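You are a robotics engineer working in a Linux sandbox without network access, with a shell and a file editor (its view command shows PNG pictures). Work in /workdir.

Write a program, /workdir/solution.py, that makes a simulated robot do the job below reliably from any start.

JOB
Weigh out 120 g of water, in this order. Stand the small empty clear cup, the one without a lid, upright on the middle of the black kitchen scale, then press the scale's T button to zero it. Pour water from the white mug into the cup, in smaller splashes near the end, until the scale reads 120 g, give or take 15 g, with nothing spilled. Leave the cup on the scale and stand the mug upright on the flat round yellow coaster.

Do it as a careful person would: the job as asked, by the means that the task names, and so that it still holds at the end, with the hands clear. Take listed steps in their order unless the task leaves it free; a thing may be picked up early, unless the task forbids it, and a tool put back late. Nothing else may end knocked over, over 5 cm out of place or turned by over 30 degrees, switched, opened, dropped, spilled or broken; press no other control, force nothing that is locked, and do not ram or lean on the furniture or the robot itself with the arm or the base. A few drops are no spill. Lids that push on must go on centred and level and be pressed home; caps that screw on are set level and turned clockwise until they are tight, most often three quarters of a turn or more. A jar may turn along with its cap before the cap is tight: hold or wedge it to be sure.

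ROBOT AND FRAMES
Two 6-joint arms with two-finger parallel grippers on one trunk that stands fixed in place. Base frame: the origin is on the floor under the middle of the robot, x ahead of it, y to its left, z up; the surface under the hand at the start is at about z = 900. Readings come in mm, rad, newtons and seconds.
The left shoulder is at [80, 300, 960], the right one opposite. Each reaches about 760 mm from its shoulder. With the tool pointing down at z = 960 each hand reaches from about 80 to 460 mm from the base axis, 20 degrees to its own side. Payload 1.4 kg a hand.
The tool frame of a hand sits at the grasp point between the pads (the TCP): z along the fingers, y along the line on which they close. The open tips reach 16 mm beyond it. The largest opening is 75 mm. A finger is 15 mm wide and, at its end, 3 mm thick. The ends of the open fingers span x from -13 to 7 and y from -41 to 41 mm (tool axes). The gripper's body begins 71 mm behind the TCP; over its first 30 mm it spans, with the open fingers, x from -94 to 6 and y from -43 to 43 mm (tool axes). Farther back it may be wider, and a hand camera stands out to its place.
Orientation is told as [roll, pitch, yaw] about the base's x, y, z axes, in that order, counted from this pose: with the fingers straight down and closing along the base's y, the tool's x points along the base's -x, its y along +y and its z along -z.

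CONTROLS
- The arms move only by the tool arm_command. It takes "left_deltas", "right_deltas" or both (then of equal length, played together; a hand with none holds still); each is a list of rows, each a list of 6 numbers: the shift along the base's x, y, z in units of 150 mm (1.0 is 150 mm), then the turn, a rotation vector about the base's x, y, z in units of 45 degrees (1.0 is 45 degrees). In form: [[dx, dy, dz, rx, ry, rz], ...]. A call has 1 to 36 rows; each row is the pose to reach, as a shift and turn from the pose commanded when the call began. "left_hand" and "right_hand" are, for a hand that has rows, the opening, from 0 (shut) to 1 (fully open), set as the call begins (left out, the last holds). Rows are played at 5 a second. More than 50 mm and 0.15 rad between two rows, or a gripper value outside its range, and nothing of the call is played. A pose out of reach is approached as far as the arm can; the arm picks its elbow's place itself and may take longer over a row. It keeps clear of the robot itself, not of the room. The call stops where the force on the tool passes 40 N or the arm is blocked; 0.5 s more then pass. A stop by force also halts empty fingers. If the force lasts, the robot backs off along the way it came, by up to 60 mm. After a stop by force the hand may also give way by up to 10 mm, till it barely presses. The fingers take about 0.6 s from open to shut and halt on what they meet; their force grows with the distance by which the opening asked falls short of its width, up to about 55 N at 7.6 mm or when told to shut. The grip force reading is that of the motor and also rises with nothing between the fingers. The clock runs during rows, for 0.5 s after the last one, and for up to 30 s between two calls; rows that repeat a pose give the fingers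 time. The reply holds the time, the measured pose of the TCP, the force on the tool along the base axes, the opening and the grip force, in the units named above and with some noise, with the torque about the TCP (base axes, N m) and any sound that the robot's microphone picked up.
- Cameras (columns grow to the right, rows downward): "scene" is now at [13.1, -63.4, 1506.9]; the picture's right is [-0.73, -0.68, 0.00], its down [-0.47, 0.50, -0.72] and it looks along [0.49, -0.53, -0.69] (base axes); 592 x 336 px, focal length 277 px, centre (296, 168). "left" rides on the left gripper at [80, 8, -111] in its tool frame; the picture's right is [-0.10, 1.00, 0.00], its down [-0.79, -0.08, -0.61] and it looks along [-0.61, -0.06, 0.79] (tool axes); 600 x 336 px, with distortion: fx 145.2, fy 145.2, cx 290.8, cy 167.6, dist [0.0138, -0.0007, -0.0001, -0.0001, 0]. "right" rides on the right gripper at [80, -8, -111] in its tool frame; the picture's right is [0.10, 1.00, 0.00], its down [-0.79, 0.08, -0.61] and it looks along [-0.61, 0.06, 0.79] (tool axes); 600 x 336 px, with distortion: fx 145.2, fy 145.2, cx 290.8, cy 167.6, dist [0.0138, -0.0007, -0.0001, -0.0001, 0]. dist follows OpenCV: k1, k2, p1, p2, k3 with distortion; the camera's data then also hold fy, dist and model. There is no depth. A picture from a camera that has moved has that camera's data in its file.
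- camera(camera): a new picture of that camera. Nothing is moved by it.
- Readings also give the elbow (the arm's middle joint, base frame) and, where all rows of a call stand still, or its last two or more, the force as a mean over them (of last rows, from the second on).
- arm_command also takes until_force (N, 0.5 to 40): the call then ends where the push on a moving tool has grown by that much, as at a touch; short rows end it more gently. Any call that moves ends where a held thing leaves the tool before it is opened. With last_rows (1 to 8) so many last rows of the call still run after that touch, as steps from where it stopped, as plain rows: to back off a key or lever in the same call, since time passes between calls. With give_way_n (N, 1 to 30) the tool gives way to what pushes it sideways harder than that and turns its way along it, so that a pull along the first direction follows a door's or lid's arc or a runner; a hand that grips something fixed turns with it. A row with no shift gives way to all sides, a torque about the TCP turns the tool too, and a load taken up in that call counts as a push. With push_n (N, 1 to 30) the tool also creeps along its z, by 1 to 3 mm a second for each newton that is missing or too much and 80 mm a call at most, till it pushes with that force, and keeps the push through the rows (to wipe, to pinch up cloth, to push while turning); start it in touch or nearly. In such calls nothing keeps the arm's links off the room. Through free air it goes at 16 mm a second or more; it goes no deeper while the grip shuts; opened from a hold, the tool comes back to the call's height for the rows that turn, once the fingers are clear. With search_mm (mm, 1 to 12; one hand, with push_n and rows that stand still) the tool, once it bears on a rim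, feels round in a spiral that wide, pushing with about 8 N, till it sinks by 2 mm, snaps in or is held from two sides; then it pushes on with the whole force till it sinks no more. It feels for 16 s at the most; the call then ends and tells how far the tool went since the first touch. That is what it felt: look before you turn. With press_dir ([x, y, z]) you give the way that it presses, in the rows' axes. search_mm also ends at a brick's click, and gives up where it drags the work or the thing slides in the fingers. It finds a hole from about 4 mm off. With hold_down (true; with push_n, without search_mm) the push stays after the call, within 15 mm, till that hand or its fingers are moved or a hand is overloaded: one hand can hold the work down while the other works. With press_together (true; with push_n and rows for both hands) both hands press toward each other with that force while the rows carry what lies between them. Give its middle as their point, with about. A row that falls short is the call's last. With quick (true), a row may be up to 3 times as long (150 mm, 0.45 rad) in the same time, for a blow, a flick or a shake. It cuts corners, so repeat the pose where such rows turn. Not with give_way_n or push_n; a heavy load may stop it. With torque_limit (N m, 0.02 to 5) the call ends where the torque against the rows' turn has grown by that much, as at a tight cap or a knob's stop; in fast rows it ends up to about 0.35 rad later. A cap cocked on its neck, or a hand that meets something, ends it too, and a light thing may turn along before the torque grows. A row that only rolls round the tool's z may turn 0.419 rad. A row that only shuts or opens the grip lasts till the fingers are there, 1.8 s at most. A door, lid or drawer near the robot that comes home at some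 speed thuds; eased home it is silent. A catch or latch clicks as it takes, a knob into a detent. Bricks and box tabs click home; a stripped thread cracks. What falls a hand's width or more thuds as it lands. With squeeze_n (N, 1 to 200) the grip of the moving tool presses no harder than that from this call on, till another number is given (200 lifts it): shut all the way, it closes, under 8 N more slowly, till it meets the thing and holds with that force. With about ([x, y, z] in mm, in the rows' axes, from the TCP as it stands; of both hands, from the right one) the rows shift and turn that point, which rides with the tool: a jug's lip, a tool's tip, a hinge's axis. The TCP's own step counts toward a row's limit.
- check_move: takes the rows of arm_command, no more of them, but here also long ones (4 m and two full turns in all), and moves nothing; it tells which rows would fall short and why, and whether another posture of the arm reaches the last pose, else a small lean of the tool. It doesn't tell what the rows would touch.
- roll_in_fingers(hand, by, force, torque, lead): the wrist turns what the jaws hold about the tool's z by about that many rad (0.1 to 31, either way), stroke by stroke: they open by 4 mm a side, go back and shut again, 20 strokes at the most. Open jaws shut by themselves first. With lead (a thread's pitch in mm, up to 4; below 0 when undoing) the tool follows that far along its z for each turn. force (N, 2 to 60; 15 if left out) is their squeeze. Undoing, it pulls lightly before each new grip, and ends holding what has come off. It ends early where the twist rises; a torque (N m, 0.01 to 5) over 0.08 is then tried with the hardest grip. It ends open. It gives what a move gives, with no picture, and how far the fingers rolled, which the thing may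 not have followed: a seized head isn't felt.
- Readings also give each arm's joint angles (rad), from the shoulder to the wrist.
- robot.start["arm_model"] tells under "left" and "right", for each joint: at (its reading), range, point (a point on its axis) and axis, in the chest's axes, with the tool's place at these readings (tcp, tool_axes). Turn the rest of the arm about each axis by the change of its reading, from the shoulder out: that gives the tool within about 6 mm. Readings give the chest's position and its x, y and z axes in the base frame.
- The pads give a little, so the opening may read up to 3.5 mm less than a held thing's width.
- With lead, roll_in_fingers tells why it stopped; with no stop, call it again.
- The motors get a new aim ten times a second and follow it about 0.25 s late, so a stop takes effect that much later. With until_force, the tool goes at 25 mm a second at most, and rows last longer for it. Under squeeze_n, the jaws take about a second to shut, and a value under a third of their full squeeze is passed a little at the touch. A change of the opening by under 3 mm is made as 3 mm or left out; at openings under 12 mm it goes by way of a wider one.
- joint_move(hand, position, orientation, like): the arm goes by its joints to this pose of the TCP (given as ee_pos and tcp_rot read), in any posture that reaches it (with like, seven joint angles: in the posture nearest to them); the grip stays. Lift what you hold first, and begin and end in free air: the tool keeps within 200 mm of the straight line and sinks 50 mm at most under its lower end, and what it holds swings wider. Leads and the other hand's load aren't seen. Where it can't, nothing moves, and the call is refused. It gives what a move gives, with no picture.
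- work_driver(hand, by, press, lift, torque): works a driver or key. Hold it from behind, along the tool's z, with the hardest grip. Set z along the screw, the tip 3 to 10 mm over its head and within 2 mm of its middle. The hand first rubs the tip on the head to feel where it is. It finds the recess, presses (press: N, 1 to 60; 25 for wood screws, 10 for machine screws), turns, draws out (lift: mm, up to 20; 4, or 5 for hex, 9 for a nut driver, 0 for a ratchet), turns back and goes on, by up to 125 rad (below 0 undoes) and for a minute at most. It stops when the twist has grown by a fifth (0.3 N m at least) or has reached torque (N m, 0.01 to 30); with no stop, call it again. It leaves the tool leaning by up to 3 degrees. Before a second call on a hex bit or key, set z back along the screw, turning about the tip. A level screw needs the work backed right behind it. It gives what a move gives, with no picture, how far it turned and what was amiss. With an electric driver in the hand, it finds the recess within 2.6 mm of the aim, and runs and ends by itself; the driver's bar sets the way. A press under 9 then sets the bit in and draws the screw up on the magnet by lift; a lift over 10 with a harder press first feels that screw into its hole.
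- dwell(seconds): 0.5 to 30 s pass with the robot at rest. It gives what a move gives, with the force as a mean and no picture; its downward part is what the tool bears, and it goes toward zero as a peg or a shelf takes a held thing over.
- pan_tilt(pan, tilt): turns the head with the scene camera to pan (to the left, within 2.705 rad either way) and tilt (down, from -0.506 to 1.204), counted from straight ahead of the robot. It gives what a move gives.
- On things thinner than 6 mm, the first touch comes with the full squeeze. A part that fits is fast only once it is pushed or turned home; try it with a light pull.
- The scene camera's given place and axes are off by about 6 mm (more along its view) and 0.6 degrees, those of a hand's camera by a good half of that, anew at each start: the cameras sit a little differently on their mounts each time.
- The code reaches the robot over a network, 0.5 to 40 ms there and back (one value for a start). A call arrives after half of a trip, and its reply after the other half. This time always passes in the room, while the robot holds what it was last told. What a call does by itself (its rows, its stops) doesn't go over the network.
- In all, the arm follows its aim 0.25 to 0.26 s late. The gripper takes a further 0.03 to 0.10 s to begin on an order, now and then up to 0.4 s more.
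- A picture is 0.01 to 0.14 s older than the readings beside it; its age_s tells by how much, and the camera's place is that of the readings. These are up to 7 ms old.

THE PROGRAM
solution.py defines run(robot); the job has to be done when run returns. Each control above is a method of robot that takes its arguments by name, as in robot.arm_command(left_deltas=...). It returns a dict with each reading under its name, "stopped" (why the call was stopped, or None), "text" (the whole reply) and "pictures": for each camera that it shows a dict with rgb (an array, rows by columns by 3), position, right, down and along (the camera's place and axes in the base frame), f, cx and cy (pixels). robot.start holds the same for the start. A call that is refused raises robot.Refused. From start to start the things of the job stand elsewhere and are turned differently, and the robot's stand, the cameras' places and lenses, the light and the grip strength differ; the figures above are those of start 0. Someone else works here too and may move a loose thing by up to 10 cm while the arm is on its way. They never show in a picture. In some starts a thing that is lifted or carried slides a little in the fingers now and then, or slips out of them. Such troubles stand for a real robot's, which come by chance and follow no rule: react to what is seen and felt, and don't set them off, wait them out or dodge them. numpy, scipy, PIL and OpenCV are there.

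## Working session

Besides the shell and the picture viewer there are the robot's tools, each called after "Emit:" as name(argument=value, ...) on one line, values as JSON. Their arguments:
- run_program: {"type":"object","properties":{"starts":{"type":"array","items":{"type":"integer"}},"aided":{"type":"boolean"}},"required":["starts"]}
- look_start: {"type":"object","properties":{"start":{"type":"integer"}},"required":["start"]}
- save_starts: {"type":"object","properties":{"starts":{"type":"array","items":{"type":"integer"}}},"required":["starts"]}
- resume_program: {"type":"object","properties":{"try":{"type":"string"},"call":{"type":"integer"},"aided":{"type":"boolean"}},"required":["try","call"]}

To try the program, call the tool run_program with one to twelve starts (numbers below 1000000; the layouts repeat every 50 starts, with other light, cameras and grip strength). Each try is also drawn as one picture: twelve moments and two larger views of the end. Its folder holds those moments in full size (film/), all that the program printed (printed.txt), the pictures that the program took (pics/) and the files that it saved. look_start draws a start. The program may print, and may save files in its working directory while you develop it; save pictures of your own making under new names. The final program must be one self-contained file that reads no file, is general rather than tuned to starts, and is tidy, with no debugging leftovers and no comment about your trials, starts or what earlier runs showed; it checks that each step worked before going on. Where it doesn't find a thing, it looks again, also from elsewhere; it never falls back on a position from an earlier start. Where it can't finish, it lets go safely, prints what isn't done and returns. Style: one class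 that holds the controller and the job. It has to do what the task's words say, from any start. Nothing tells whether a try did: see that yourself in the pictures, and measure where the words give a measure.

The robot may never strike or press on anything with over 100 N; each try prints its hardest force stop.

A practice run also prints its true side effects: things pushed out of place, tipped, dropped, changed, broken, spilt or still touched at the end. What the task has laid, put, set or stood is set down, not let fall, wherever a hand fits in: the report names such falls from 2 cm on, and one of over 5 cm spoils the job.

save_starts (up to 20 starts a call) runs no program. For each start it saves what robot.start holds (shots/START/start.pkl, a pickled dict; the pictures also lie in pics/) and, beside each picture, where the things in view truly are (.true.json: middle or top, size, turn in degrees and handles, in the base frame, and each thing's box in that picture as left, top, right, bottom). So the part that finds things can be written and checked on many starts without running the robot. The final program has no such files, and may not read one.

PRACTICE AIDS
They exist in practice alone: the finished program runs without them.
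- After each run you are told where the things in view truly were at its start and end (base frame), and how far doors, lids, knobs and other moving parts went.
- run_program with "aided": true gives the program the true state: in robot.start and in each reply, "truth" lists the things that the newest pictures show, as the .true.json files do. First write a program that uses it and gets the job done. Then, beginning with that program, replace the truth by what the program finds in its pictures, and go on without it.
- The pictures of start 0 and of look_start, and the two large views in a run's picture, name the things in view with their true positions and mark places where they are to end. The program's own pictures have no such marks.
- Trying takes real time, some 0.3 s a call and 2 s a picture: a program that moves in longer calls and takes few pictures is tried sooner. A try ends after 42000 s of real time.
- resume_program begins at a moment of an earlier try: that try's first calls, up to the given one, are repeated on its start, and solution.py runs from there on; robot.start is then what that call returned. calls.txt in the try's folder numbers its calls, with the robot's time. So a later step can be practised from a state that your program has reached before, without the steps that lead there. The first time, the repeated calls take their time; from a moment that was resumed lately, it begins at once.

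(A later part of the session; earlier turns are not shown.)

```bash
cd /workdir; cat dev/p3.py
```

```text
    # ------------------------------------------------------------ picking and placing

    def headings(self, hand, place):
        return bearing(place - shoulder(hand)) + np.arange(-72, 73, 4)

    def visit_trouble(self, hand, tools, gap, **options):
        """The trouble of coming to tool poses, working there and lifting off."""
        return np.max([self.trouble(hand, backed(tools, back, up), gap, **options)
                       for back, up in ((0, 0), (0, 18), (55, 25))], 0)

    def close_in(self, name, hand, aim, stages, gap):
        """Come up to the pose that aim gives by stages (back, up), skipping the first ones if they are awkward.

        The hand looks at each stage, and goes back the way it came if the thing is gone or something is in the way.
        """
        def trouble_at(stage):
            return self.trouble(hand, backed(aim(), *stage), gap, touching=name)

        costs, way = np.array([trouble_at(stage) for stage in stages]), []
        for stage in stages[np.argmax(costs < costs[-1] + 3):]:
            pose, last = backed(aim(), *stage), stage == stages[-1]
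            if way:
                arrived = self.move(hand, pose, pace=0.6)
            else:
                arrived = self.travel(hand, pose, within=8, squeeze_n=200, **{hand + "_hand": gap / OPEN})
            way.append(self.tool(hand))
            if not (arrived and self.look_out(hand, name, last) and max(map(trouble_at, ((0, 0), stages[-1]))) < 12
                    and self.settle(hand, backed(aim(), *stage), 1.5 if last else 6)):
                self.move(hand, *way[::-1], backed(way[0], 0, 20), pace=0.6)
                return False
        return True

    def look_out(self, hand, name, close=False):
        """Whether the thing that a hand goes for is where expected; from close by, the hand itself has to see it.

        Other things that have been moved are found again.
        """
        from_head, from_hand = self.look("scene"), self.look(hand)
        for other in TALL:
            if other != name and from_head[other] is False and not from_hand[other]:
                self.find(self.views["scene"], other)
        return from_hand[name] or (from_head[name] and not close)

    def pick(self, name, hand, aim, stages, gap, width, squeeze):
        """Close in on a thing and grip it; aim gives the pose to grip in."""
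        if not self.close_in(name, hand, aim, stages, gap):
            return False
        if self.move(hand, aim(), pace=0.3) and self.settle(hand, aim(), 2):
            self.grip(hand, 0, squeeze, rows=7)
            if abs(self.gap(hand) - width) < 4 + width / 30:
                self.picked_at[name] = self.pose(name)
                self.reset(name, self.pose(name), [0.06, 0.03, 0.05, 1.5, 2.5, 1.5], hand)
                return True
            self.grip(hand, gap, rows=4)
        self.move(hand, *(backed(self.tool(hand), *stage) for stage in stages[::-1]), pace=0.5)
        return False

    def holds(self, name):
        """Whether a thing is still in the fingers. If it is not, the hand opens and draws away."""
        hand = self.holder[name]
        if self.gap(hand) > (45 if name == "cup" else 1):
            return True
        self.let_go(name)
        return False

    def tool_for(self, name, pose):
        return pose @ inv(self.things[name])

    def lift(self, name):
        """Take up a gripped thing's weight and raise it to the height for carrying. False if it is lost."""
        hand = self.holder[name]
        if name == "mug":
            self.exert(hand, self.mug_weight())
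            self.loosen(hand + " joints", JOINT_SAG)
        self.move(hand, backed(self.tool(hand), 0, CARRY_HEIGHT), pace=0.3)
        return self.review(name) is not None

    def mug_weight(self, poured=0):
        return (MUG_GRAMS + self.in_mug - poured) * 0.0098 * UP

    def review(self, name):
        """Look how a held thing sits, for it may have slid. Gives what look gives, or None if it is gone."""
        hand = self.holder[name]
        if not self.holds(name):
            return None
        view = self.snap(hand)
        self.least_doubt(name, (CREPT, SWUNG, SLID), lambda: share_met(self.fit_thing(view, name)[1]))
        self.track(view, name)
        return self.look(hand, "scene", *self.watchers)

    def carry(self, name, aim):
        """Take a held thing to the tool pose that aim gives in short legs, raising it whenever it has slid down.

        Gives what the last look gave, or None if the thing is lost or does not get there.
        """
        hand = self.holder[name]
        for _ in range(6):
            path = self.route(hand, aim())
            legs = 1 + int(norm(np.diff(place_of(path), axis=0), axis=1).sum() / 110)
            moved = self.move(hand, *path[:len(path) // legs], pace=0.42)
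            seen = self.review(name)
            if not (moved and seen):
                break
            if legs == 1 and self.move(hand, aim(), pace=0.3) and self.settle(hand, aim(), 5):
                return seen
            height = apply(self.pose(name), SHAPES[name][0].points)[:, 2].min() - TABLE
            if height < CARRY_HEIGHT / 2:
                self.move(hand, backed(self.tool(hand), 0, 0.8 * CARRY_HEIGHT - height), pace=0.3)
        return None

    def set_down(self, name, spot, support=None, gap=OPEN):
        """Stand a held thing at a pose, which is told in the axes of its support if it has one.

        One that has tipped too far in the fingers for the hand to right it lands on its far edge and is eased flat.
        """
        hand, radius, leans = self.holder[name], SIZE[name][0], np.arange(0, 45, 3)

        def tool_at(height, lean):
            stand = self.pose(support) @ spot if support else spot
            return self.tool_for(name, stand @ shift(radius, 0, height) @ spin(y=lean) @ shift(-radius))

        def least_lean():
            centres, radii = arm_balls(hand, tool_at(0, leans), gap)
            return leans[((centres[..., 2] - radii).min(1) > TABLE + 4).argmax()]

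        for last in (False, False, False, True):
            seen = name in self.holder and self.carry(name, lambda: tool_at(HOVER_HEIGHT, least_lean()))
            if name not in self.holder:
                return False
            lean = least_lean()
            if seen and seen.get(support) is False:
                self.carry(name, lambda: self.tool_for(name, shift(z=CARRY_HEIGHT) @ self.picked_at[name]))
                self.survey(support)
            elif norm(place_of(self.tool(hand) - tool_at(HOVER_HEIGHT, lean))) < 18 or (last and not support):
                self.settle(hand, tool_at(10, lean), 2)
                self.move(hand, tool_at(0, lean), pace=0.15)
                self.settle(hand, tool_at(0, lean), 4)
                self.exert(hand, 0 * UP)
                if lean > 5:
                    self.grip(hand, 0, squeeze=3)
                    self.move(hand, frame(tool_at(0, lean)[:3, :3], place_of(tool_at(-6, 0))), pace=0.1)
                self.let_go(name, gap)
                return True
        raise RuntimeError(f"cannot set the {name} down")

    def let_go(self, name, gap=OPEN, way_out=(55, 25)):
        hand, pose = self.holder[name], self.pose(name)
        floor = TABLE
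        for support, top in (("scale", PAN[2]), ("coaster", COASTER_HEIGHT)):
            if distance_to(support, self.pose(support), vector(*pose[:2, 3], [TABLE + 1]))[0] == 0:
                floor = TABLE + top
        self.play(hand, [self.drive[hand].goal] * 5, 0 * UP, squeeze_n=200, **{hand + "_hand": gap / OPEN})
        self.reset(name, upright((*pose[:2, 3], floor), bearing(pose[:3, 0])), [0, 0, 0.08, 5, 5, 0])
        self.loosen(hand + " joints", JOINT_SAG * (name == "mug"))
        self.move(hand, backed(self.tool(hand), *way_out), pace=0.4)
        self.move(hand, backed(self.tool(hand), 25, 35))

    def stands_on(self, name, support, middle, within):
        offset = place_of(inv(self.pose(support)) @ self.pose(name)) - middle
        return name not in self.holder and norm(offset[:2]) < within

    # ------------------------------------------------------------ the cup and the T button

    def plan_cup(self):
        """The hand, its grip on the cup, and the cup's pose on the scale when the tool heads along its x.

        To a scale that is far off, the cup is held by the fingertips and lands leaning back a little.
        """
        cup, scale, plans = place_of(self.pose("cup")), self.pose("scale"), []
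        pan = apply(scale, PAN[None])[0]
        for hand, (pitch, height, lean), short in product(SIDE, CUP_GRIPS, (0, 8, 16)):
            grip = shift(-lean / 2, 0, height) @ pitched(pitch)
            picks = upright(cup, self.headings(hand, cup)) @ grip
            spots = (upright(pan - short * unit((pan - shoulder(hand)) * [1, 1, 0]), self.headings(hand, pan))
                     @ shift(-CUP_FOOT) @ spin(y=-lean) @ shift(CUP_FOOT))
            askew = np.linspace(-1.5, 1.5, len(picks)) ** 2
            there = self.visit_trouble(hand, picks, OPEN, touching="cup", berth=8) + askew
            here = self.visit_trouble(hand, spots @ grip, OPEN, carrying="cup", berth=8) + askew
            plans.append((there.min() + here.min() + (short + lean) / 4 + pitch / 30, hand,
                          shift(*-cup) @ picks[there.argmin()], inv(scale) @ spots[here.argmin()]))
        return min(plans, key=lambda plan: plan[0])[1:]

    def stand_cup(self):
        for _ in range(6):
            if self.stands_on("cup", "scale", PAN, 28 if self.in_cup else 23):
                return
            hand, grip, spot = self.plan_cup()
            self.things["cup"] = upright(place_of(self.pose("cup")), bearing(grip[:3, 2]))
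            self.reset("cup", self.pose("cup"), [0, 0, 0, 6, 6, 0])
            self.look("scene")
            if (self.pick("cup", hand, lambda: shift(*place_of(self.pose("cup"))) @ grip,
                          CUP_STAGES, OPEN, 2 * CUP_RADIUS - 3, 8) and self.lift("cup")):
                self.set_down("cup", spot, "scale")
            self.park(hand)
            self.survey("scale", "cup")
        raise RuntimeError("cannot get the cup onto the scale")

    def plan_press(self):
        """The hand, and its pose in the scale's axes with the shut fingertips on the T button."""
        scale, plans = self.pose("scale"), []
        button = apply(scale, BUTTON[None])[0]
        for hand in SIDE:
            heading, pitch = combinations(self.headings(hand, button)[9:-9], np.arange(20, 53, 4))
            tools = upright(button, heading) @ pitched(pitch) @ shift(-4, 0, -16)
            cost = (self.visit_trouble(hand, tools, 0, touching="scale", berth=15) + pitch / 20
                    + ((heading - heading.mean()) / 30) ** 2)
            plans.append((cost.min(), hand, inv(scale) @ tools[cost.argmin()]))
        return min(plans, key=lambda plan: plan[0])[1:]

    def tare(self):
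        for force, onward in ((7, 0), (12, 0), (12, -5), (12, 5), (20, 0), (30, 0)):
            hand, press = self.plan_press()
            press = backed(press, -onward, 0)
            self.travel(hand, backed(self.pose("scale") @ press @ spin(y=-18), 25, 110), within=12, squeeze_n=200,
                        **{hand + "_hand": 0.0})
            self.look_out(hand, "scale")
            there = self.close_in("scale", hand, lambda: self.pose("scale") @ press, BUTTON_STAGES, 0)
            if there:
                touch = self.pose("scale") @ press
                self.settle(hand, backed(touch, 0, 5), 2)
                self.move(hand, backed(touch, 0, -3), pace=0.2)
                self.exert(hand, force * unit(0.2 * touch[:3, 2] - UP))
                self.exert(hand, 0 * UP)
                self.move(hand, backed(touch, 0, 15), backed(touch, 15, 70))
                self.wait(2.5)
                if 0 in (self.shown(hand), self.shown("scene")):
                    return self.park(hand)
            self.park(hand)
            self.survey("scale", "cup")
            if there and self.shown("scene") == 0:
                return
            self.stand_cup()
        raise RuntimeError("the scale does not show 0 g")

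    # ------------------------------------------------------------ the mug

    def plan_pour(self, hand, grip):
        """The trouble of pouring with this grip on the mug, and the best heading for it."""
        cup = place_of(self.pose("cup"))
        headings = self.headings(hand, cup)
        cost = np.max([self.trouble(hand, pouring(cup, headings, -SIDE[hand], tilt) @ grip, 12, carrying="mug")
                       for tilt in (45, 72)], 0) + np.linspace(-2, 2, len(headings)) ** 2
        return cost.min(), headings[cost.argmin()]

    def plan_coaster(self, hand, grip):
        """The trouble of setting the mug on the coaster with this grip, and its best pose in the coaster's axes."""
        coaster = self.pose("coaster")
        middle = place_of(coaster) + COASTER_HEIGHT * UP
        heading, short = combinations(self.headings(hand, middle), (0, 5, 10))
        spots = upright(middle - short[:, None] * unit((middle - shoulder(hand)) * [1, 1, 0]), heading)
        cost = (self.visit_trouble(hand, spots @ grip, 45, carrying="mug") + short / 4
                + ((heading - heading.mean()) / 50) ** 2)
        return cost.min(), inv(coaster) @ spots[cost.argmin()]

    def plan_handle(self):
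        """The nearer hand, and its grip on the handle that suits the pouring and the coaster best."""
        middle = place_of(self.pose("mug") + self.pose("coaster")) / 2
        hand = min(SIDE, key=lambda hand: norm(middle - shoulder(hand)))
        plans = []
        for pitch, raised in HANDLE_GRIPS:
            grip = shift(*HANDLE + (BITE, 0, raised)) @ pitched(pitch)
            cost = self.plan_pour(hand, grip)[0] + self.plan_coaster(hand, grip)[0] + pitch / 20
            plans.append((cost + self.handle_trouble(hand, grip, YAWS, 99).min(), grip))
        return hand, min(plans, key=lambda plan: plan[0])[1]

    def handle_trouble(self, hand, grip, yaws, cap=5):
        """The trouble of taking the handle, were the mug turned to these yaws where it stands."""
        place = place_of(self.pose("mug"))
        askew = wrap(yaws - bearing(place - shoulder(hand)))
        cost = self.visit_trouble(hand, upright(place, yaws) @ grip, 50, carrying="mug")
        return np.minimum(cost, cap) + (askew / 50) ** 2

    def turn_mug(self, hand, handle_grip):
        """Pinch the mug's rim at one side and turn it where it stands, to bring the handle within reach."""
        mug, plans = self.pose("mug"), []
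        place, yaw = place_of(mug), bearing(mug[:3, 0])
        headings = self.headings(hand, place)
        turns = headings[None] - headings[:, None]
        after = np.interp((yaw + turns) % 360, YAWS, self.handle_trouble(hand, handle_grip, YAWS))
        for side, (pitch, depth, ahead) in product((1, -1), RIM_GRIPS):
            grips = (spin(z=headings) @ shift(ahead, side * (MUG_BORE + 1), MUG_HEIGHT - depth)
                     @ pitched(pitch) @ shift(z=-12))
            cost = np.max([self.trouble(hand, backed(shift(*place) @ grips, *stage), 30, carrying="mug")
                           for stage in ((0, 0), *RIM_STAGES)], 0)
            on_handle = np.maximum(60 - abs(wrap(headings + side * 90 - yaw - 180)), 0) / 5
            total = (cost + on_handle)[:, None] + cost + after + (pitch / 42) ** 2
            first, last = np.unravel_index(total.argmin(), total.shape)
            plans.append((total.min(), grips[first], turns[first, last]))
        _, grip, angle = min(plans, key=lambda plan: plan[0])
        if (self.pick("mug", hand, lambda: shift(*place_of(self.pose("mug"))) @ grip, RIM_STAGES, 30, 5.2, 40)
                and self.review("mug")):
            axis = place_of(self.pose("mug"))
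            swing = upright(axis + 6 * UP, np.linspace(0, angle, 12)) @ shift(*-axis)
            self.move(hand, *swing @ self.tool(hand), pace=0.45)
            self.let_go("mug", 26, (3, 38))

    def take_mug(self):
        """Get hold of the mug's handle."""
        for attempt in range(8):
            self.survey(*SHAPES)
            self.find_handle(self.snap("scene"))
            if self.in_mug is None:
                drop = water_line(self.prepare(self.snap("scene"), "mug"), self.pose("mug"))
                self.in_mug = water_under(0, -drop) if drop else None
            hand, grip = self.plan_handle()
            costs = self.handle_trouble(hand, grip, bearing(self.pose("mug")[:3, 0]) + YAWS)
            if costs[0] > costs.min() + (2 if attempt < 3 else 0.5):
                self.turn_mug(hand, grip)
            elif self.pick("mug", hand, lambda: self.pose("mug") @ grip, HANDLE_STAGES, 50, 10.5, 200):
                return hand
            self.park(hand)
        raise RuntimeError("cannot get hold of the mug")

    def grip_is_firm(self):
        """Whether the handle still sits well between the pads."""
        bite, _, raised = place_of(inv(self.things["mug"])) - HANDLE
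        return bite > -3 and raised < 25

    def watch(self, hand, others):
        """Bring a hand's camera to where it sees the display, the cup and the lip, clear of the other tool's poses."""
        lens = self.snap(hand)
        lens.pose = inv(self.read(hand)) @ lens.told
        lens.depth = cv2.erode(depth_map(lens, hand_bodies(0)), np.ones((17, 17), np.uint8), borderValue=0)
        scale = self.pose("scale")
        x, y, z, heading, pitch, roll = self.random.uniform((-260, -260, 100, -70, 5, -45),
                                                            (-40, 260, 230, 70, 60, 45), (30000, 6)).T
        eyes = apply(scale, vector(x, y, z))
        tools = (upright(eyes, heading + bearing(eyes - shoulder(hand))) @ pitched(pitch) @ spin(z=roll)
                 @ shift(*-place_of(lens.pose)))
        targets = np.vstack([apply(scale, DISPLAY + box((-12, 12), (-31, 31), (0,))),
                             place_of(self.pose("cup")) + box((-35, 35), (0,), (0, 85)),
                             place_of(self.pose("cup")) + box((-45, 45), (-45, 45), (165,))])
        local = apply(inv(tools), targets)
        pixels = project(lens, local)
        area = abs(np.linalg.det(pixels[:, 1:3] - pixels[:, :1]))
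        slant = unit(eyes - targets[:4].mean(0))[:, 2]
        cost = (~in_sight(lens, local) @ np.r_[[10] * 4, [0.8] * 8] + np.maximum(34 - np.sqrt(area), 0) / 2.5
                + 10 * np.maximum(0.6 - slant, 0) + 3 * (norm(place_of(tools - self.tool(hand)), axis=1) < 50))
        few = np.argsort(cost + 2 * posture(hand, tools).strain ** 2)[:4000]
        cost = (cost[few] + self.trouble(hand, tools[few], 40, other=others, berth=20)
                + self.trouble(hand, backed(tools[few], -15, -20), 40, other=others[-1:]))
        self.travel(hand, tools[few[cost.argmin()]], within=8, squeeze_n=200, **{hand + "_hand": 0.0})
        self.watchers.add(hand)
        self.look(hand)

    def read_weight(self, watcher, others):
        """Read what is in the cup, from other places too if need be."""
        for _ in range(3):
            grams = self.weigh(watcher)
            if grams is not None:
                self.in_cup = grams
                return grams
            self.watch(watcher, others)
        raise RuntimeError("cannot read the scale")

    def outflow(self, held, tilts):
        """The grams that leave a mug holding so much while it goes through tilts, a row each."""
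        left = np.array(held, float)
        for before, after in zip(tilts, tilts[1:]):
            for part_way in (0.125, 0.375, 0.625, 0.875):
                tilt = before + part_way * (after - before)
                head = np.maximum(left - water_under(tilt), 0) / (water_under(tilt, 4) - water_under(tilt)) * 4
                left = left - 0.05 * WEIR * head ** 2
        return held - left

    def plan_splash(self, grams):
        """Tilts, a row each, that pour so much in one brisk splash, since a slow trickle runs down the wall."""
        brim, rows = brim_tilt(self.in_mug), max(1, round(grams / 5))
        peaks = brim + np.arange(1, 25, 0.1)
        start = np.minimum(peaks, brim + 6)
        tilts = np.array([0 * peaks + brim - 4, 0.3 * start + 0.7 * (brim - 4), *np.linspace(start, peaks, rows + 1),
                          peaks - 7, 0 * peaks + brim_tilt(self.in_mug - grams) - 5])
        return tilts[:, abs(self.outflow(self.in_mug, tilts) - grams).argmin()]

    def pour(self):
        """Pour until the scale shows the weight, taking the mug anew whenever something has come out of place."""
        for _ in range(9):
            self.stand_cup()
            self.pour_with(self.take_mug())
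            if self.in_cup > TARGET - TOLERANCE + 5:
                return
            self.put_away()
            self.survey(*SHAPES)
        raise RuntimeError("cannot pour enough water")

    def pour_with(self, hand):
        """Bring the gripped mug to the cup, pour in ever smaller splashes while all is in order, and right it."""
        watcher = OTHER[hand]
        heading = self.plan_pour(hand, inv(self.things["mug"]))[1]
        self.in_mug = self.in_mug or water_under(0, -35)

        def tool_at(tilt, away=0.0):
            return self.tool_for("mug", pouring(place_of(self.pose("cup")), heading, -SIDE[hand], tilt, away))

        def in_order(seen):
            return (seen and seen["mug"] and seen["cup"] and self.grip_is_firm()
                    and self.stands_on("cup", "scale", PAN, 30)
                    and self.trouble(hand, tool_at(np.array([45, 72])), 12, carrying="mug").max() < 8)

        others = np.array([self.tool(hand), tool_at(0, 1), tool_at(45), tool_at(72)])
        self.watch(watcher, others)
        self.read_weight(watcher, others)
        if not (self.lift("mug") and self.grip_is_firm() and in_order(self.carry("mug", lambda: tool_at(0, 1)))):
            return
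        tilt = brim_tilt(self.in_mug) - 12
        if self.move(hand, *tool_at(np.linspace(0, tilt, 6), np.linspace(1, 0.2, 6)), pace=0.5):
            self.settle(hand, tool_at(tilt, 0.2), 3)
        try:
            for _ in range(12):
                missing = TARGET - self.in_cup
                if missing <= 5 or not (in_order(self.review("mug")) and self.settle(hand, tool_at(tilt))):
                    break
                tilts = self.plan_splash(max(0.6 * missing, min(missing, 10)))
                tilt, before = tilts[-1], self.in_cup
                self.splash(hand, tool_at, tilts)
                self.reckon_rest(tilts, self.read_weight(watcher, others) - before)
        finally:
            if "mug" in self.holder and self.holds("mug"):
                self.move(hand, *tool_at(np.linspace(tilt, 0, 6), np.linspace(0, 1, 6)), pace=0.5)
        self.read_weight(watcher, others)

    def splash(self, hand, tool_at, tilts):
        grams = self.outflow(self.in_mug, tilts)
        if self.move(hand, tool_at(tilts[0]), pace=0.3):
            self.play(hand, [self.as_read(hand, tool) for tool in tool_at(tilts[1:])], self.mug_weight(grams))
            self.in_cup += grams
        self.wait(1.0)

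    def reckon_rest(self, tilts, poured):
        """Work out what is left in the mug from what a splash has poured."""
        amounts = self.in_mug + np.arange(-60, 60)
        miss = abs(self.outflow(amounts, tilts) - poured) + 0.02 * abs(amounts - self.in_mug)
        self.in_mug = amounts[miss.argmin()] - poured

    def stand_mug(self):
        for _ in range(7):
            hand = self.holder.get("mug") or self.take_mug()
            if self.pose("mug")[2, 3] > TABLE + 20 or self.lift("mug"):
                self.set_down("mug", self.plan_coaster(hand, inv(self.things["mug"]))[1], "coaster", 50)
            self.park(hand)
            self.park(OTHER[hand])
            self.survey("mug")
            if self.stands_on("mug", "coaster", 0, 18):
                return
        raise RuntimeError("cannot get the mug onto the coaster")

    # ------------------------------------------------------------ the whole job

    def put_away(self):
        """Stand whatever is held where it was taken from, and get the hands clear."""
        for name in list(self.holder):
            self.set_down(name, self.picked_at[name], gap=50 if name == "mug" else OPEN)
        for hand in SIDE:
            self.park(hand)

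    def check(self):
        self.survey("scale", "cup")
        self.stand_cup()
        if abs(self.in_cup - TARGET) > TOLERANCE:
            raise RuntimeError(f"the scale shows {self.in_cup:.0f} g")

    def attempt(self, step):
        try:
            step()
        except (RuntimeError, ValueError, self.robot.Refused) as error:
            print(f"Stopped: {error}.")
            return False
        return True

    def run(self):
        steps = [(self.get_ready, "find the things"), (self.stand_cup, "stand the cup on the scale"),
                 (self.tare, "zero the scale"), (self.pour, f"pour {TARGET} g"),
                 (self.stand_mug, "stand the mug on the coaster"), (self.check, f"leave {TARGET} g on the scale")]
        while steps and self.attempt(steps[0][0]):
            steps.pop(0)
        if steps:
            print("Not done: " + ", ".join(task for _, task in steps) + ".")
            self.attempt(self.put_away)
        else:
            print(f"Done: the scale shows {self.in_cup} g.")


def run(robot):
    WaterWeigher(robot).run()
```

```bash
cd /workdir; cat dev/wrap.py; cat dev/w.sh dev/sum.sh dev/ov.py dev/ed.py
```

```text
# ================= DEV WRAPPER =================
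import pickle, traceback, time, sys
np.set_printoptions(precision=1,suppress=True,linewidth=220)
TN=dict(scale='kitchen scale',coaster='round coaster',mug='plastic mug',cup='rinsing cup')
_fit=fit_outline; LAST={}; MOVES=[]
def fit_outline(v,pose,shape,doubt,r):
    f=_fit(v,pose,shape,doubt,r); LAST['f']=f,pose; return f
class Proxy:
    def __init__(s,r): s.r=r; s.start=r.start; s.Refused=r.Refused; s.n=0; s.truth={}; s.fresh={}; s.t=0
    def __getattr__(s,k):
        def f(**kw):
            rep=getattr(s.r,k)(**kw)
            if k=='arm_command': MOVES.append((s.n+1,kw,{a:b for a,b in rep.items() if a not in('pictures','text')},{n:(h,s.w.things[n]) for n,h in s.w.holder.items()}))
            s.n+=1; s.t=rep.get('time_s',s.t)
            for t in rep.get('truth') or []: s.truth[t['name']]=t; s.fresh[t['name']]=s.t
            if k=='camera': s.rgb=rep['pictures'][kw['camera']]['rgb']
            if rep.get('stopped'): print('!!STOP',s.n,rep['stopped'])
            return rep
        return f
class Dev(WaterWeigher):
    def log(s,*a): print('%3d %5.1f'%(s.robot.n,s.robot.t),*a)
    def snap(s,c):
        v=super().snap(c); v.n=s.robot.n; v.im=cv2.resize(np.ascontiguousarray(s.robot.rgb[:,:,::-1]),None,fx=2,fy=2,interpolation=cv2.INTER_CUBIC); v.txt=''; return v
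    def draw(s,v,ok):
        f,p=LAST['f']
        if f:
            uv=project(v,apply(p@screw(f.twist),np.vstack([e.points for e in f.edges])))
            for q,h in zip(uv*2+.5,f.hits): cv2.circle(v.im,tuple(int(x) for x in q*16),18,((255,0,0) if ok else (255,255,0)) if h else (0,0,255),-1,cv2.LINE_AA,4)
        cv2.imwrite('o%03d_%s.jpg'%(v.n,v.camera),v.im if v.camera=='scene' else v.im[::-1,::-1],[cv2.IMWRITE_JPEG_QUALITY,80])
    def track(s,v,n,again=True):
        ok=super().track(v,n,again)
        if not again: v.txt+=' ~'; return ok
        pass; f,p=LAST['f']; s.draw(v,ok)
        if f: v.txt+=' %s%s%d/%d'%(n[:2],{True:'+',False:'-',None:'?'}[ok],f.met*100,f.surprise)
        return ok
    def fit_fingers(s,v):
        super().fit_fingers(v); s.draw(v,True); v.txt+=' f%d%s'%(LAST['f'][0].hits.mean()*100,place_of(s.mount[v.camera]))
    def orient(s,v):
        a=s.tool(v.camera); LAST['f']=None,None; super().orient(v); d,r=between(a,s.tool(v.camera))
        if LAST['f'][0]: v.txt+=' o%d:%.0f/%.1f'%(100*share_met(LAST['f'][0]),norm(d),np.degrees(norm(r)))
    def least_doubt(s,n,steps,score):
        sc=[]
        def g(): sc.append(score()); return sc[-1]
        super().least_doubt(n,steps,g)
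        if np.argmax(sc-0.09*np.arange(len(sc))): s.log('  LOOSE',n,np.round(sc,2).tolist())
    def errs(s):
        T=s.robot.truth; out=''
        if 'kitchen scale' not in T or 'scale' not in s.things: return out
        off=np.array(T['kitchen scale']['centre'])-place_of(s.pose('scale'))-[0,0,9]
        for n,c in (('cup',(0,0,42.5)),('mug',(-19.5,0,55))):
            if n in s.things and s.robot.fresh.get(TN[n])==s.robot.t:
                P=s.pose(n); out+=' %s%s'%(n,np.round(apply(P,np.array([c]))[0]+off-T[TN[n]]['centre']).astype(int))
                if n in s.holder: G=inv(s.things[n]); out+=' (%d %d %d)'%(G[0,3],G[2,3],np.degrees(np.arctan2(G[0,2],-G[2,2])))
                if n in s.holder: out+=' tilt %.1f/%d'%(np.degrees(np.arccos(min(1,P[2,2]))),T[TN[n]]['tilt'])
                if n=='mug' and P[2,2]>.95: out+=' yaw%+d'%wrap(bearing(P[:3,0])-180-T[TN[n]]['yaw'])
        return out
    def look(s,*c):
        r=super().look(*c)
        if c==('scene',): return r
        if len(c)==1: c=('scene',)+c
        s.log('  look',' |'.join(k[0].upper()+s.views[k].txt for k in c),'  E',s.errs()); return r
    def settle(s,h,p,within=1.5):
        n=s.robot.n; r=super().settle(h,p,within); a,b=between(s.tool(h),p)
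        if not r or max(norm(a),100*norm(b))>within: s.log('  settle',r,h,s.robot.n-n,a,np.degrees(b))
        return r
    def play(s,h,reads,*f,**o):
        r=super().play(h,reads,*f,**o)
        if len(reads)>7 and s.holder.get('mug')==h: a,b=between(s.read(h),reads[-1]); s.log('   trail',len(reads),a,np.degrees(b))
        if not r: a,b=between(s.read(h),reads[-1]); s.log('!!short',h,a,np.degrees(b))
        return r
    def travel(s,h,g,*a,**k):
        s.log(' travel',h,place_of(g).round(),'az %d pitch %d strain %.2f'%(bearing(g[:3,2]),np.degrees(np.arccos(-g[2,2])),posture(h,g).strain))
        return super().travel(h,g,*a,**k)
    def carry(s,n,aim):
        g=aim(); s.log(' carry',n,place_of(g).round(),'az %d pitch %d strain %.2f'%(bearing(g[:3,2]),np.degrees(np.arccos(-g[2,2])),posture(s.holder[n],g).strain))
        r=super().carry(n,aim)
        if not r: s.log('!!carry',r)
        return r
    def let_go(s,n,*a,**k):
        t=s.robot.truth.get(TN[n]); s.log('let_go',n,t and (t['centre'],t['tilt'],t['foot_top_z']),s.reading[s.holder[n]+'_ft_force'])
        return super().let_go(n,*a,**k)
    def attempt(s,step):
        def g():
            try: step()
            except Exception: print('!!EXC',traceback.format_exc()[-600:]); raise
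        return super().attempt(g)
    def shown(s,c):
        r=super().shown(c); s.log('  shown',c,r); return r
def _traced(name):
    def f(s,*a,**k):
        r=getattr(WaterWeigher,name)(s,*a,**k)
        s.log(name,[x for x in a if isinstance(x,(str,int,float))],'->',r,{'survey':lambda:s.views['scene'].txt+s.errs(),'pick':lambda:'gap %.1f'%s.gap(a[1])+s.errs(),'plan_splash':lambda:'in_mug %.0f'%s.in_mug,'find':lambda:r and place_of(s.pose(a[1]))}.get(name,str)()); return r
    setattr(Dev,name,f)
for _n in 'survey find pick set_down tare turn_mug plan_splash read_weight'.split(): _traced(_n)
def layout(robot):
    T={t['name']:t for t in robot.start.get('truth') or []}
    return LAYOUTS.get(tuple(int(x) for x in T['kitchen scale pan']['top'][:2]+T['plastic mug']['centre'][:2])) if 'plastic mug' in T else None
LAYOUTS={(486,-359,228,-580):0,(548,90,446,-132):1,(598,90,484,-116):2,(598,140,497,-68):3,(548,90,474,-205):4,(598,90,621,-213):5,(548,90,442,-175):6,(548,140,459,-191):7,(548,90,476,-203):8,(548,90,539,-245):9,(548,-10,520,-303):10,(548,90,547,-216):11,(548,90,438,-84):12,(548,90,496,-194):13,(548,90,478,-77):14,(548,40,462,-171):15,(548,-10,454,-217):16,(598,-60,513,-229):17,(548,90,480,-187):18,(598,140,529,-63):19,(548,90,511,-214):20,(598,90,482,-87):21,(548,-10,511,-289):22,(548,-10,456,-206):23,(548,90,528,-162):24,(498,-60,431,-258):25,(598,-60,508,-250):26,(548,90,498,-232):27,(598,90,499,-131):28,(648,90,586,-213):29,(548,90,538,-222):30,(548,90,539,-188):31,(648,90,546,-231):32,(548,-10,458,-291):33,(598,-60,501,-326):34,(548,40,510,-303):35,(548,140,451,-157):36,(548,140,443,-43):37,(548,90,528,-94):38,(598,40,534,-272):39,(648,90,584,-87):40,(598,90,504,-150):41,(748,-10,662,-161):42,(648,-10,573,-228):43,(548,140,471,-164):44,(548,-10,469,-302):45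,(598,90,529,-205):46,(548,90,483,-240):47,(548,40,455,-212):48,(548,140,472,-194):49}
#VARIANT
def run(robot):
    t=time.process_time(); w=Dev(Proxy(robot)); w.robot.w=w; MOVES.append({a:b for a,b in robot.start.items() if a not in('pictures','text')})
    try: w.run(); w.log('END')
    except Exception: print('!!EXC',traceback.format_exc()[-700:])
    pickle.dump(MOVES,open('moves.pkl','wb'))
    print('cpu %.0f'%(time.process_time()-t),{h:np.degrees(e) for h,e in w.joint_error.items()}); print('\n'*2500)
#!/bin/bash
/workdir/dev/sum.sh $1 'read_weight \[|Done|Not done|Stopped' 120 | awk '/^==/{printf "\n%s ",$2;next}/read_weight/{printf "%s ",$NF;next}{printf "| %s",$0}'; echo
#!/bin/bash
for d in /workdir/runs/$(printf %03d $1)_start*; do echo "== $(basename $d)"; grep -E "${2:-!!|Error|pick|let_go|settle False|END|find .*False|shown .* None|strain (1|0\.9)}" $d/printed.txt | cut -c1-${3:-170}; done
import sys,glob,cv2,numpy as np
from viz import grid
# ov.py COLS SCALE RUN_START:n,n,n ...
cols=int(sys.argv[1]); sc=float(sys.argv[2]); ims=[]
for a in sys.argv[3:]:
    r,ns=a.split(':'); r,s=r.split('_')
    for n in ns.split(','):
        f=glob.glob(f'/workdir/runs/{int(r):03d}_start{s}/o{int(n):03d}_*')[0]; im=cv2.imread(f)
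        im=cv2.resize(im[170:470,400:850],(840,560),interpolation=cv2.INTER_CUBIC) if 'scene' in f else im[112:,180:1020]
        im=cv2.resize(im,None,fx=sc,fy=sc,interpolation=cv2.INTER_AREA); cv2.putText(im,s+':'+n,(3,16),0,0.6,(255,0,255),2); ims.append(im)
cv2.imwrite('/tmp/m.png',grid(ims,cols))
def ed(f,*pairs):
    f='/workdir/dev/'+f+'.py'; s=open(f).read()
    for a,b in zip(pairs[::2],pairs[1::2]):
        assert s.count(a)==1,(s.count(a),a)
        s=s.replace(a,b)
    open(f,'w').write(s)
def fn(f,text):
    """replace the def of the same name and indentation"""
    import re
    f='/workdir/dev/'+f+'.py'; s=open(f).read(); text=text.strip('\n')+'\n'
    m=re.match(r'( *)def (\w+)\(',text); ind,name=m.groups()
    m=re.search(r'^%sdef %s\(.*\n(?:(?:%s +.*)?\n)*'%(ind,name,ind),s,re.M); assert m,name
    old=m.group(0); tail='\n'*(len(old)-len(old.rstrip('\n'))-1)
    open(f,'w').write(s[:m.start()]+text+tail+s[m.end():])
```

```bash
cd /workdir; ./build dev; ls runs/023_start147/ | grep '^o' | tr '\n' ' ' | cut -c1-1500; echo; grep -v '^$' runs/023_start147/printed.txt | sed -n 1,60p | cut -c1-190; tail -c 3000 runs/023_start147/printed.txt | grep -v '^$' | tail -2
```

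```text
1594 solution.py
o003_left.jpg o006_right.jpg o007_scene.jpg o009_scene.jpg o010_scene.jpg o015_scene.jpg o016_right.jpg o019_scene.jpg o020_right.jpg o022_scene.jpg o023_right.jpg o028_right.jpg o029_right.jpg o030_scene.jpg o037_scene.jpg o041_scene.jpg o042_right.jpg o045_scene.jpg o046_right.jpg o048_scene.jpg o049_right.jpg o053_right.jpg o054_right.jpg o055_scene.jpg o061_scene.jpg o065_scene.jpg o066_right.jpg o069_scene.jpg o070_right.jpg o072_scene.jpg o073_right.jpg o075_scene.jpg o076_right.jpg o079_scene.jpg o083_scene.jpg o084_right.jpg o086_scene.jpg o087_right.jpg o089_scene.jpg o090_right.jpg o092_scene.jpg o093_right.jpg o099_right.jpg o100_right.jpg o101_scene.jpg o103_right.jpg o104_right.jpg o105_scene.jpg o108_right.jpg o109_right.jpg o110_scene.jpg o119_scene.jpg o123_scene.jpg o124_right.jpg o127_scene.jpg o128_right.jpg o130_scene.jpg o131_right.jpg o133_scene.jpg o134_right.jpg o142_right.jpg o143_right.jpg o144_scene.jpg o146_right.jpg o147_right.jpg o148_scene.jpg o151_right.jpg o152_right.jpg o153_scene.jpg o164_scene.jpg o168_scene.jpg o169_right.jpg o172_scene.jpg o173_right.jpg o175_scene.jpg o176_right.jpg o178_scene.jpg o179_right.jpg o187_right.jpg o188_right.jpg o189_scene.jpg o191_right.jpg o192_right.jpg o193_scene.jpg o196_right.jpg o197_right.jpg o198_scene.jpg o209_scene.jpg o213_scene.jpg o214_right.jpg o217_scene.jpg o218_right.jpg o220_scene.jpg o221_right.jpg o223_scene.jpg o224_right.jpg o230_right.jpg o231_right.jpg o232_scene.jpg o234_right.jpg o

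  1   2.2  travel left [ 162.  512. 1070.] az 64 pitch 29 strain 0.00
  4   8.3  travel right [ 193. -494. 1070.] az -55 pitch 29 strain 0.00
  7  11.9 find ['scale'] -> True [522.3  86.4 900. ]
  7  11.9 find ['coaster'] -> True [ 650.2 -175.4  900. ]
  7  11.9 find ['mug'] -> True [ 453.5 -246.3  900. ]
  7  11.9 find ['cup'] -> True [568.2 288.  900. ]
  7  11.9 survey ['scale'] -> None  sc+100/1 co+100/0 mu+89/1 cu+75/0 cup[-1  0  0] mug[-1 -3  0] yaw+0
  9  19.6 survey ['scale', 'coaster', 'mug', 'cup'] -> None  sc+100/0 co+100/0 mu+88/0 cu+84/0 cup[0 1 0] mug[ 0 -4  0] yaw+0
 10  19.6 survey ['scale', 'coaster', 'mug', 'cup'] -> None  sc+100/0 co+100/0 mu+91/0 cu+73/0 cup[1 1 0] mug[ 0 -4  0] yaw+0
 12  19.6  travel right [ 390. -278. 1072.] az 59 pitch 45 strain 0.24
 16  26.8   look S sc+100/0 co+100/0 mu+83/0 cu+86/0 |R f52[0.9 0.7 0. ] o76:13/5.4 sc+90/0 co-44/0 mu+83/5 cu+59/0   E  cup[0 2 0] mug[ 1 -4  0] yaw+0
 20  30.2   look S sc+100/0 co+98/0 mu+85/0 cu+84/0 |R f50[ 1.   0.8 -1.9] o70:2/0.4 sc+80/0 co+78/0 mu+76/3 cu+62/0   E  cup[0 2 0] mug[ 2 -5  0] yaw+0
 23  32.0   look S sc+100/0 co+98/0 mu+92/0 cu+84/0 |R f57[ 0.9  0.8 -2.2] o69:2/0.2 sc+72/0 co+86/0 mu+68/3 cu+53/0   E  cup[0 2 0] mug[ 2 -5  0] yaw+0
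 27  39.2 pick ['mug', 'right', 30, 5.2, 40] -> True gap 5.4 cup[0 2 0] mug[ 5 -1  0] (33 103 -27) tilt 0.0/0 yaw+5
 30  39.2   look R o96:1/0.1 sc+100/0 co+85/0 mu+69/0 cu-33/0 |S sc+100/0 co+100/0 mu+67/0 cu+83/0   E  cup[0 3 0] mug[ 3 -7  1] (32 103 -24) tilt 1.9/0 yaw+2
 32  49.7    trail 45 [4.2 2.4 2.8] [ 1.  -1.8 -0.6]
 32  49.7 let_go mug ([455.0, -254.0, 956.0], 2, [899.0, 1013.0]) [-3.4, -3.3, -4.0]
 35  54.5 turn_mug ['right'] -> None 
 35  54.5  travel right [ 176. -505. 1070.] az -60 pitch 30 strain 0.00
 37  58.9 survey ['scale', 'coaster', 'mug', 'cup'] -> None  sc+100/0 co+100/0 mu+85/5 cu+84/0 cup[0 3 0] mug[ 1 -6  0] yaw+0
 38  58.9  travel right [ 383. -232. 1074.] az 24 pitch 34 strain 0.00
 42  65.0   look S sc+100/0 co+100/0 mu+86/0 cu+81/0 |R f44[ 1.   0.5 -1.3] o71:7/1.9 sc+90/0 mu+83/1 cu+84/0   E  cup[ 0  3 -1] mug[ 1 -6  0] yaw+0
 46  67.9   look S sc+100/0 co+96/0 mu+88/0 cu+84/0 |R f43[ 0.9  0.6 -1.5] o70:0/0.1 sc+90/0 mu+80/0 cu+79/0   E  cup[ 0  3 -1] mug[ 1 -6  0] yaw+0
 49  69.6   look S sc+100/0 co+100/0 mu+93/0 cu+86/0 |R f48[ 1.   0.6 -1.7] o71:1/0.1 sc+90/0 mu+78/1 cu+73/0   E  cup[ 0  3 -1] mug[ 1 -6  0] yaw+0
 52  75.9 pick ['mug', 'right', 30, 5.2, 40] -> True gap 4.4 cup[ 0  3 -1] mug[ 7 -6 -2] (31 104 21) tilt 0.0/2 yaw+6
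 55  75.9   look R o91:0/0.1 sc+87/0 mu+84/0 cu+49/0 |S sc+100/0 co+100/0 mu+100/0 cu+83/0   E  cup[ 0  3 -1] mug[ 3 -7 -1] (32 103 22) tilt 1.9/2 yaw+3
 56  81.4    trail 22 [ 3.9 -3.5  2.5] [-0.5 -1.4 -0.7]
 56  81.4 let_go mug ([436.0, -239.0, 956.0], 1, [900.0, 1012.0]) [-5.5, -3.1, -3.0]
 59  86.2 turn_mug ['right'] -> None 
 59  86.2  travel right [ 176. -505. 1070.] az -60 pitch 30 strain 0.00
 61  90.6 survey ['scale', 'coaster', 'mug', 'cup'] -> None  sc+100/0 co+100/0 mu+85/1 cu+79/0 cup[ 0  3 -1] mug[ 1 -4  0] yaw+0
 62  90.6  travel right [ 317. -309. 1080.] az 29 pitch 74 strain 0.37
 66  97.0   look S sc+100/0 co+100/0 mu+83/0 cu+88/0 |R f57[ 0.8  0.4 -1.4] o60:7/1.2 sc+70/0 co?5/0 mu-48/6 cu+50/0   E  cup[ 0  3 -1] mug[ 1 -4  0] yaw+0
 70 100.1   look S sc+100/0 co+100/0 mu+82/0 cu+84/0 |R f57[ 0.8  0.4 -1.5] o45:0/0.0 sc-52/0 co?23/0 mu-31/4 cu+50/0   E  cup[ 0  3 -1] mug[ 1 -4  0] yaw+0
 73 101.9   look S sc+100/0 co+98/0 mu+80/0 cu+84/0 |R f61[ 0.8  0.3 -1.4] o40:0/0.0 sc-34/0 co?12/0 mu-31/3 cu+50/0   E  cup[ 0  3 -1] mug[ 1 -4  0] yaw+0
 76 103.6   look S sc+100/0 co+98/0 mu+82/0 cu+83/0 |R f59[ 0.8  0.3 -1.4] o28:0/0.0 sc-34/1 co?18/0 mu-41/1 cu-30/0   E  cup[ 0  3 -1] mug[ 1 -4  0] yaw+0
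 77 106.6 pick ['mug', 'right', 50, 10.5, 200] -> False gap 50.3 cup[ 0  3 -1] mug[ 1 -4  0] yaw+0
 77 106.6  travel right [ 176. -505. 1070.] az -60 pitch 30 strain 0.00
 79 111.4 survey ['scale', 'coaster', 'mug', 'cup'] -> None  sc+100/0 co+100/0 mu+85/0 cu+86/0 cup[ 0  3 -1] mug[ 1 -4  0] yaw+0
 80 111.4  travel right [ 316. -308. 1080.] az 29 pitch 74 strain 0.34
 84 117.8   look S sc+100/0 co+100/0 mu+82/0 cu+83/0 |R f56[ 0.8  0.3 -1.3] o58:2/0.5 sc+70/0 co?15/0 mu-44/5 cu+50/0   E  cup[-1  3 -1] mug[ 1 -4  0] yaw+0
 87 119.8   look S sc+100/0 co+100/0 mu+80/0 cu+83/0 |R f57[ 0.8  0.3 -1.3] o45:0/0.0 sc-58/0 co?18/0 mu-40/4 cu+56/0   E  cup[ 0  3 -1] mug[ 1 -4  0] yaw+0
 90 121.5   look S sc+100/0 co+100/0 mu+80/0 cu+83/0 |R f63[ 0.8  0.3 -1.3] o38:0/0.0 sc-32/1 co?29/0 mu-33/2 cu+50/0   E  cup[ 0  3 -1] mug[ 1 -4  0] yaw+0
 93 123.2   LOOSE right joints [0.29, 0.4]
 93 123.2   look S sc+100/0 co+100/0 mu+82/0 cu+83/0 |R f61[ 0.8  0.3 -1.2] o40:0/0.0 sc-23/0 co+100/0 mu+70/3 cu-26/0   E  cup[ 0  3 -1] mug[ 2 -4  0] yaw-1
 96 129.7 pick ['mug', 'right', 50, 10.5, 200] -> True gap 10.2 cup[ 0  3 -1] mug[ 3 -6  0] (-63 75 73) tilt 0.0/0 yaw+1
 96 129.7 BITE 10.0
101 133.1   LOOSE right joints [0.28, 0.59]
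101 133.1   look R o32:0/0.0 sc-40/1 co+76/0 mu+84/0 cu-25/2 |S sc+100/0 co+96/0 mu+72/0 cu+90/0   E  cup[ 0  3 -1] mug[ 3 -5 -1] (-63 75 72) tilt 0.9/0 yaw+0
102 137.7    trail 18 [ 0.8  1.  -0.3] [-0.2 -0.   0.4]
105 137.7   look R o64:3/1.3 sc-45/0 co+67/0 mu+63/0 cu-35/0 |S sc+100/0 co+100/0 mu+72/0 cu+81/0   E  cup[ 0  3 -1] mug[ 5 -7 -2] (-62 74 72) tilt 28.7/29
106 142.5    trail 19 [0.8 1.  1.7] [-0.  -0.6  0.7]
106 142.5  carry mug [ 393. -266.  997.] az 30 pitch 72 strain 0.31
110 143.9   LOOSE right joints [0.32, 0.43]
110 143.9   look R o35:0/0.0 sc-27/1 co+100/0 mu+70/0 cu-36/0 |S sc+100/0 co+98/0 mu+78/0 cu+84/0   E  cup[ 0  3 -1] mug[ 3 -5 -1] (-62 74 72) tilt 1.3/3 yaw+0
114 149.5 let_go mug ([434.0, -239.0, 956.0], 1, [900.0, 1013.0]) [-0.1, 0.9, 0.9]
117 154.8 set_down ['mug'] -> True 
117 154.8  travel right [ 176. -505. 1070.] az -60 pitch 30 strain 0.00
119 159.8 survey ['scale', 'coaster', 'mug', 'cup'] -> None  sc+100/0 co+100/0 mu+95/0 cu+88/0 cup[ 0  3 -1] mug[ 2 -5  0] yaw+0
120 159.8  travel right [ 305. -311. 1080.] az 28 pitch 74 strain 0.42
252 331.9 END
cpu 25 {'left': array([0., 0., 0., 0., 0., 0.]), 'right': array([-1.9, -5.7,  3.9, -3.1, -2.3, -1.7])}
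```

```bash
cd /workdir; ./py dev/ov.py 2 0.9 23_147:66,73,76,93,100,104
```

```text
(no output)
```

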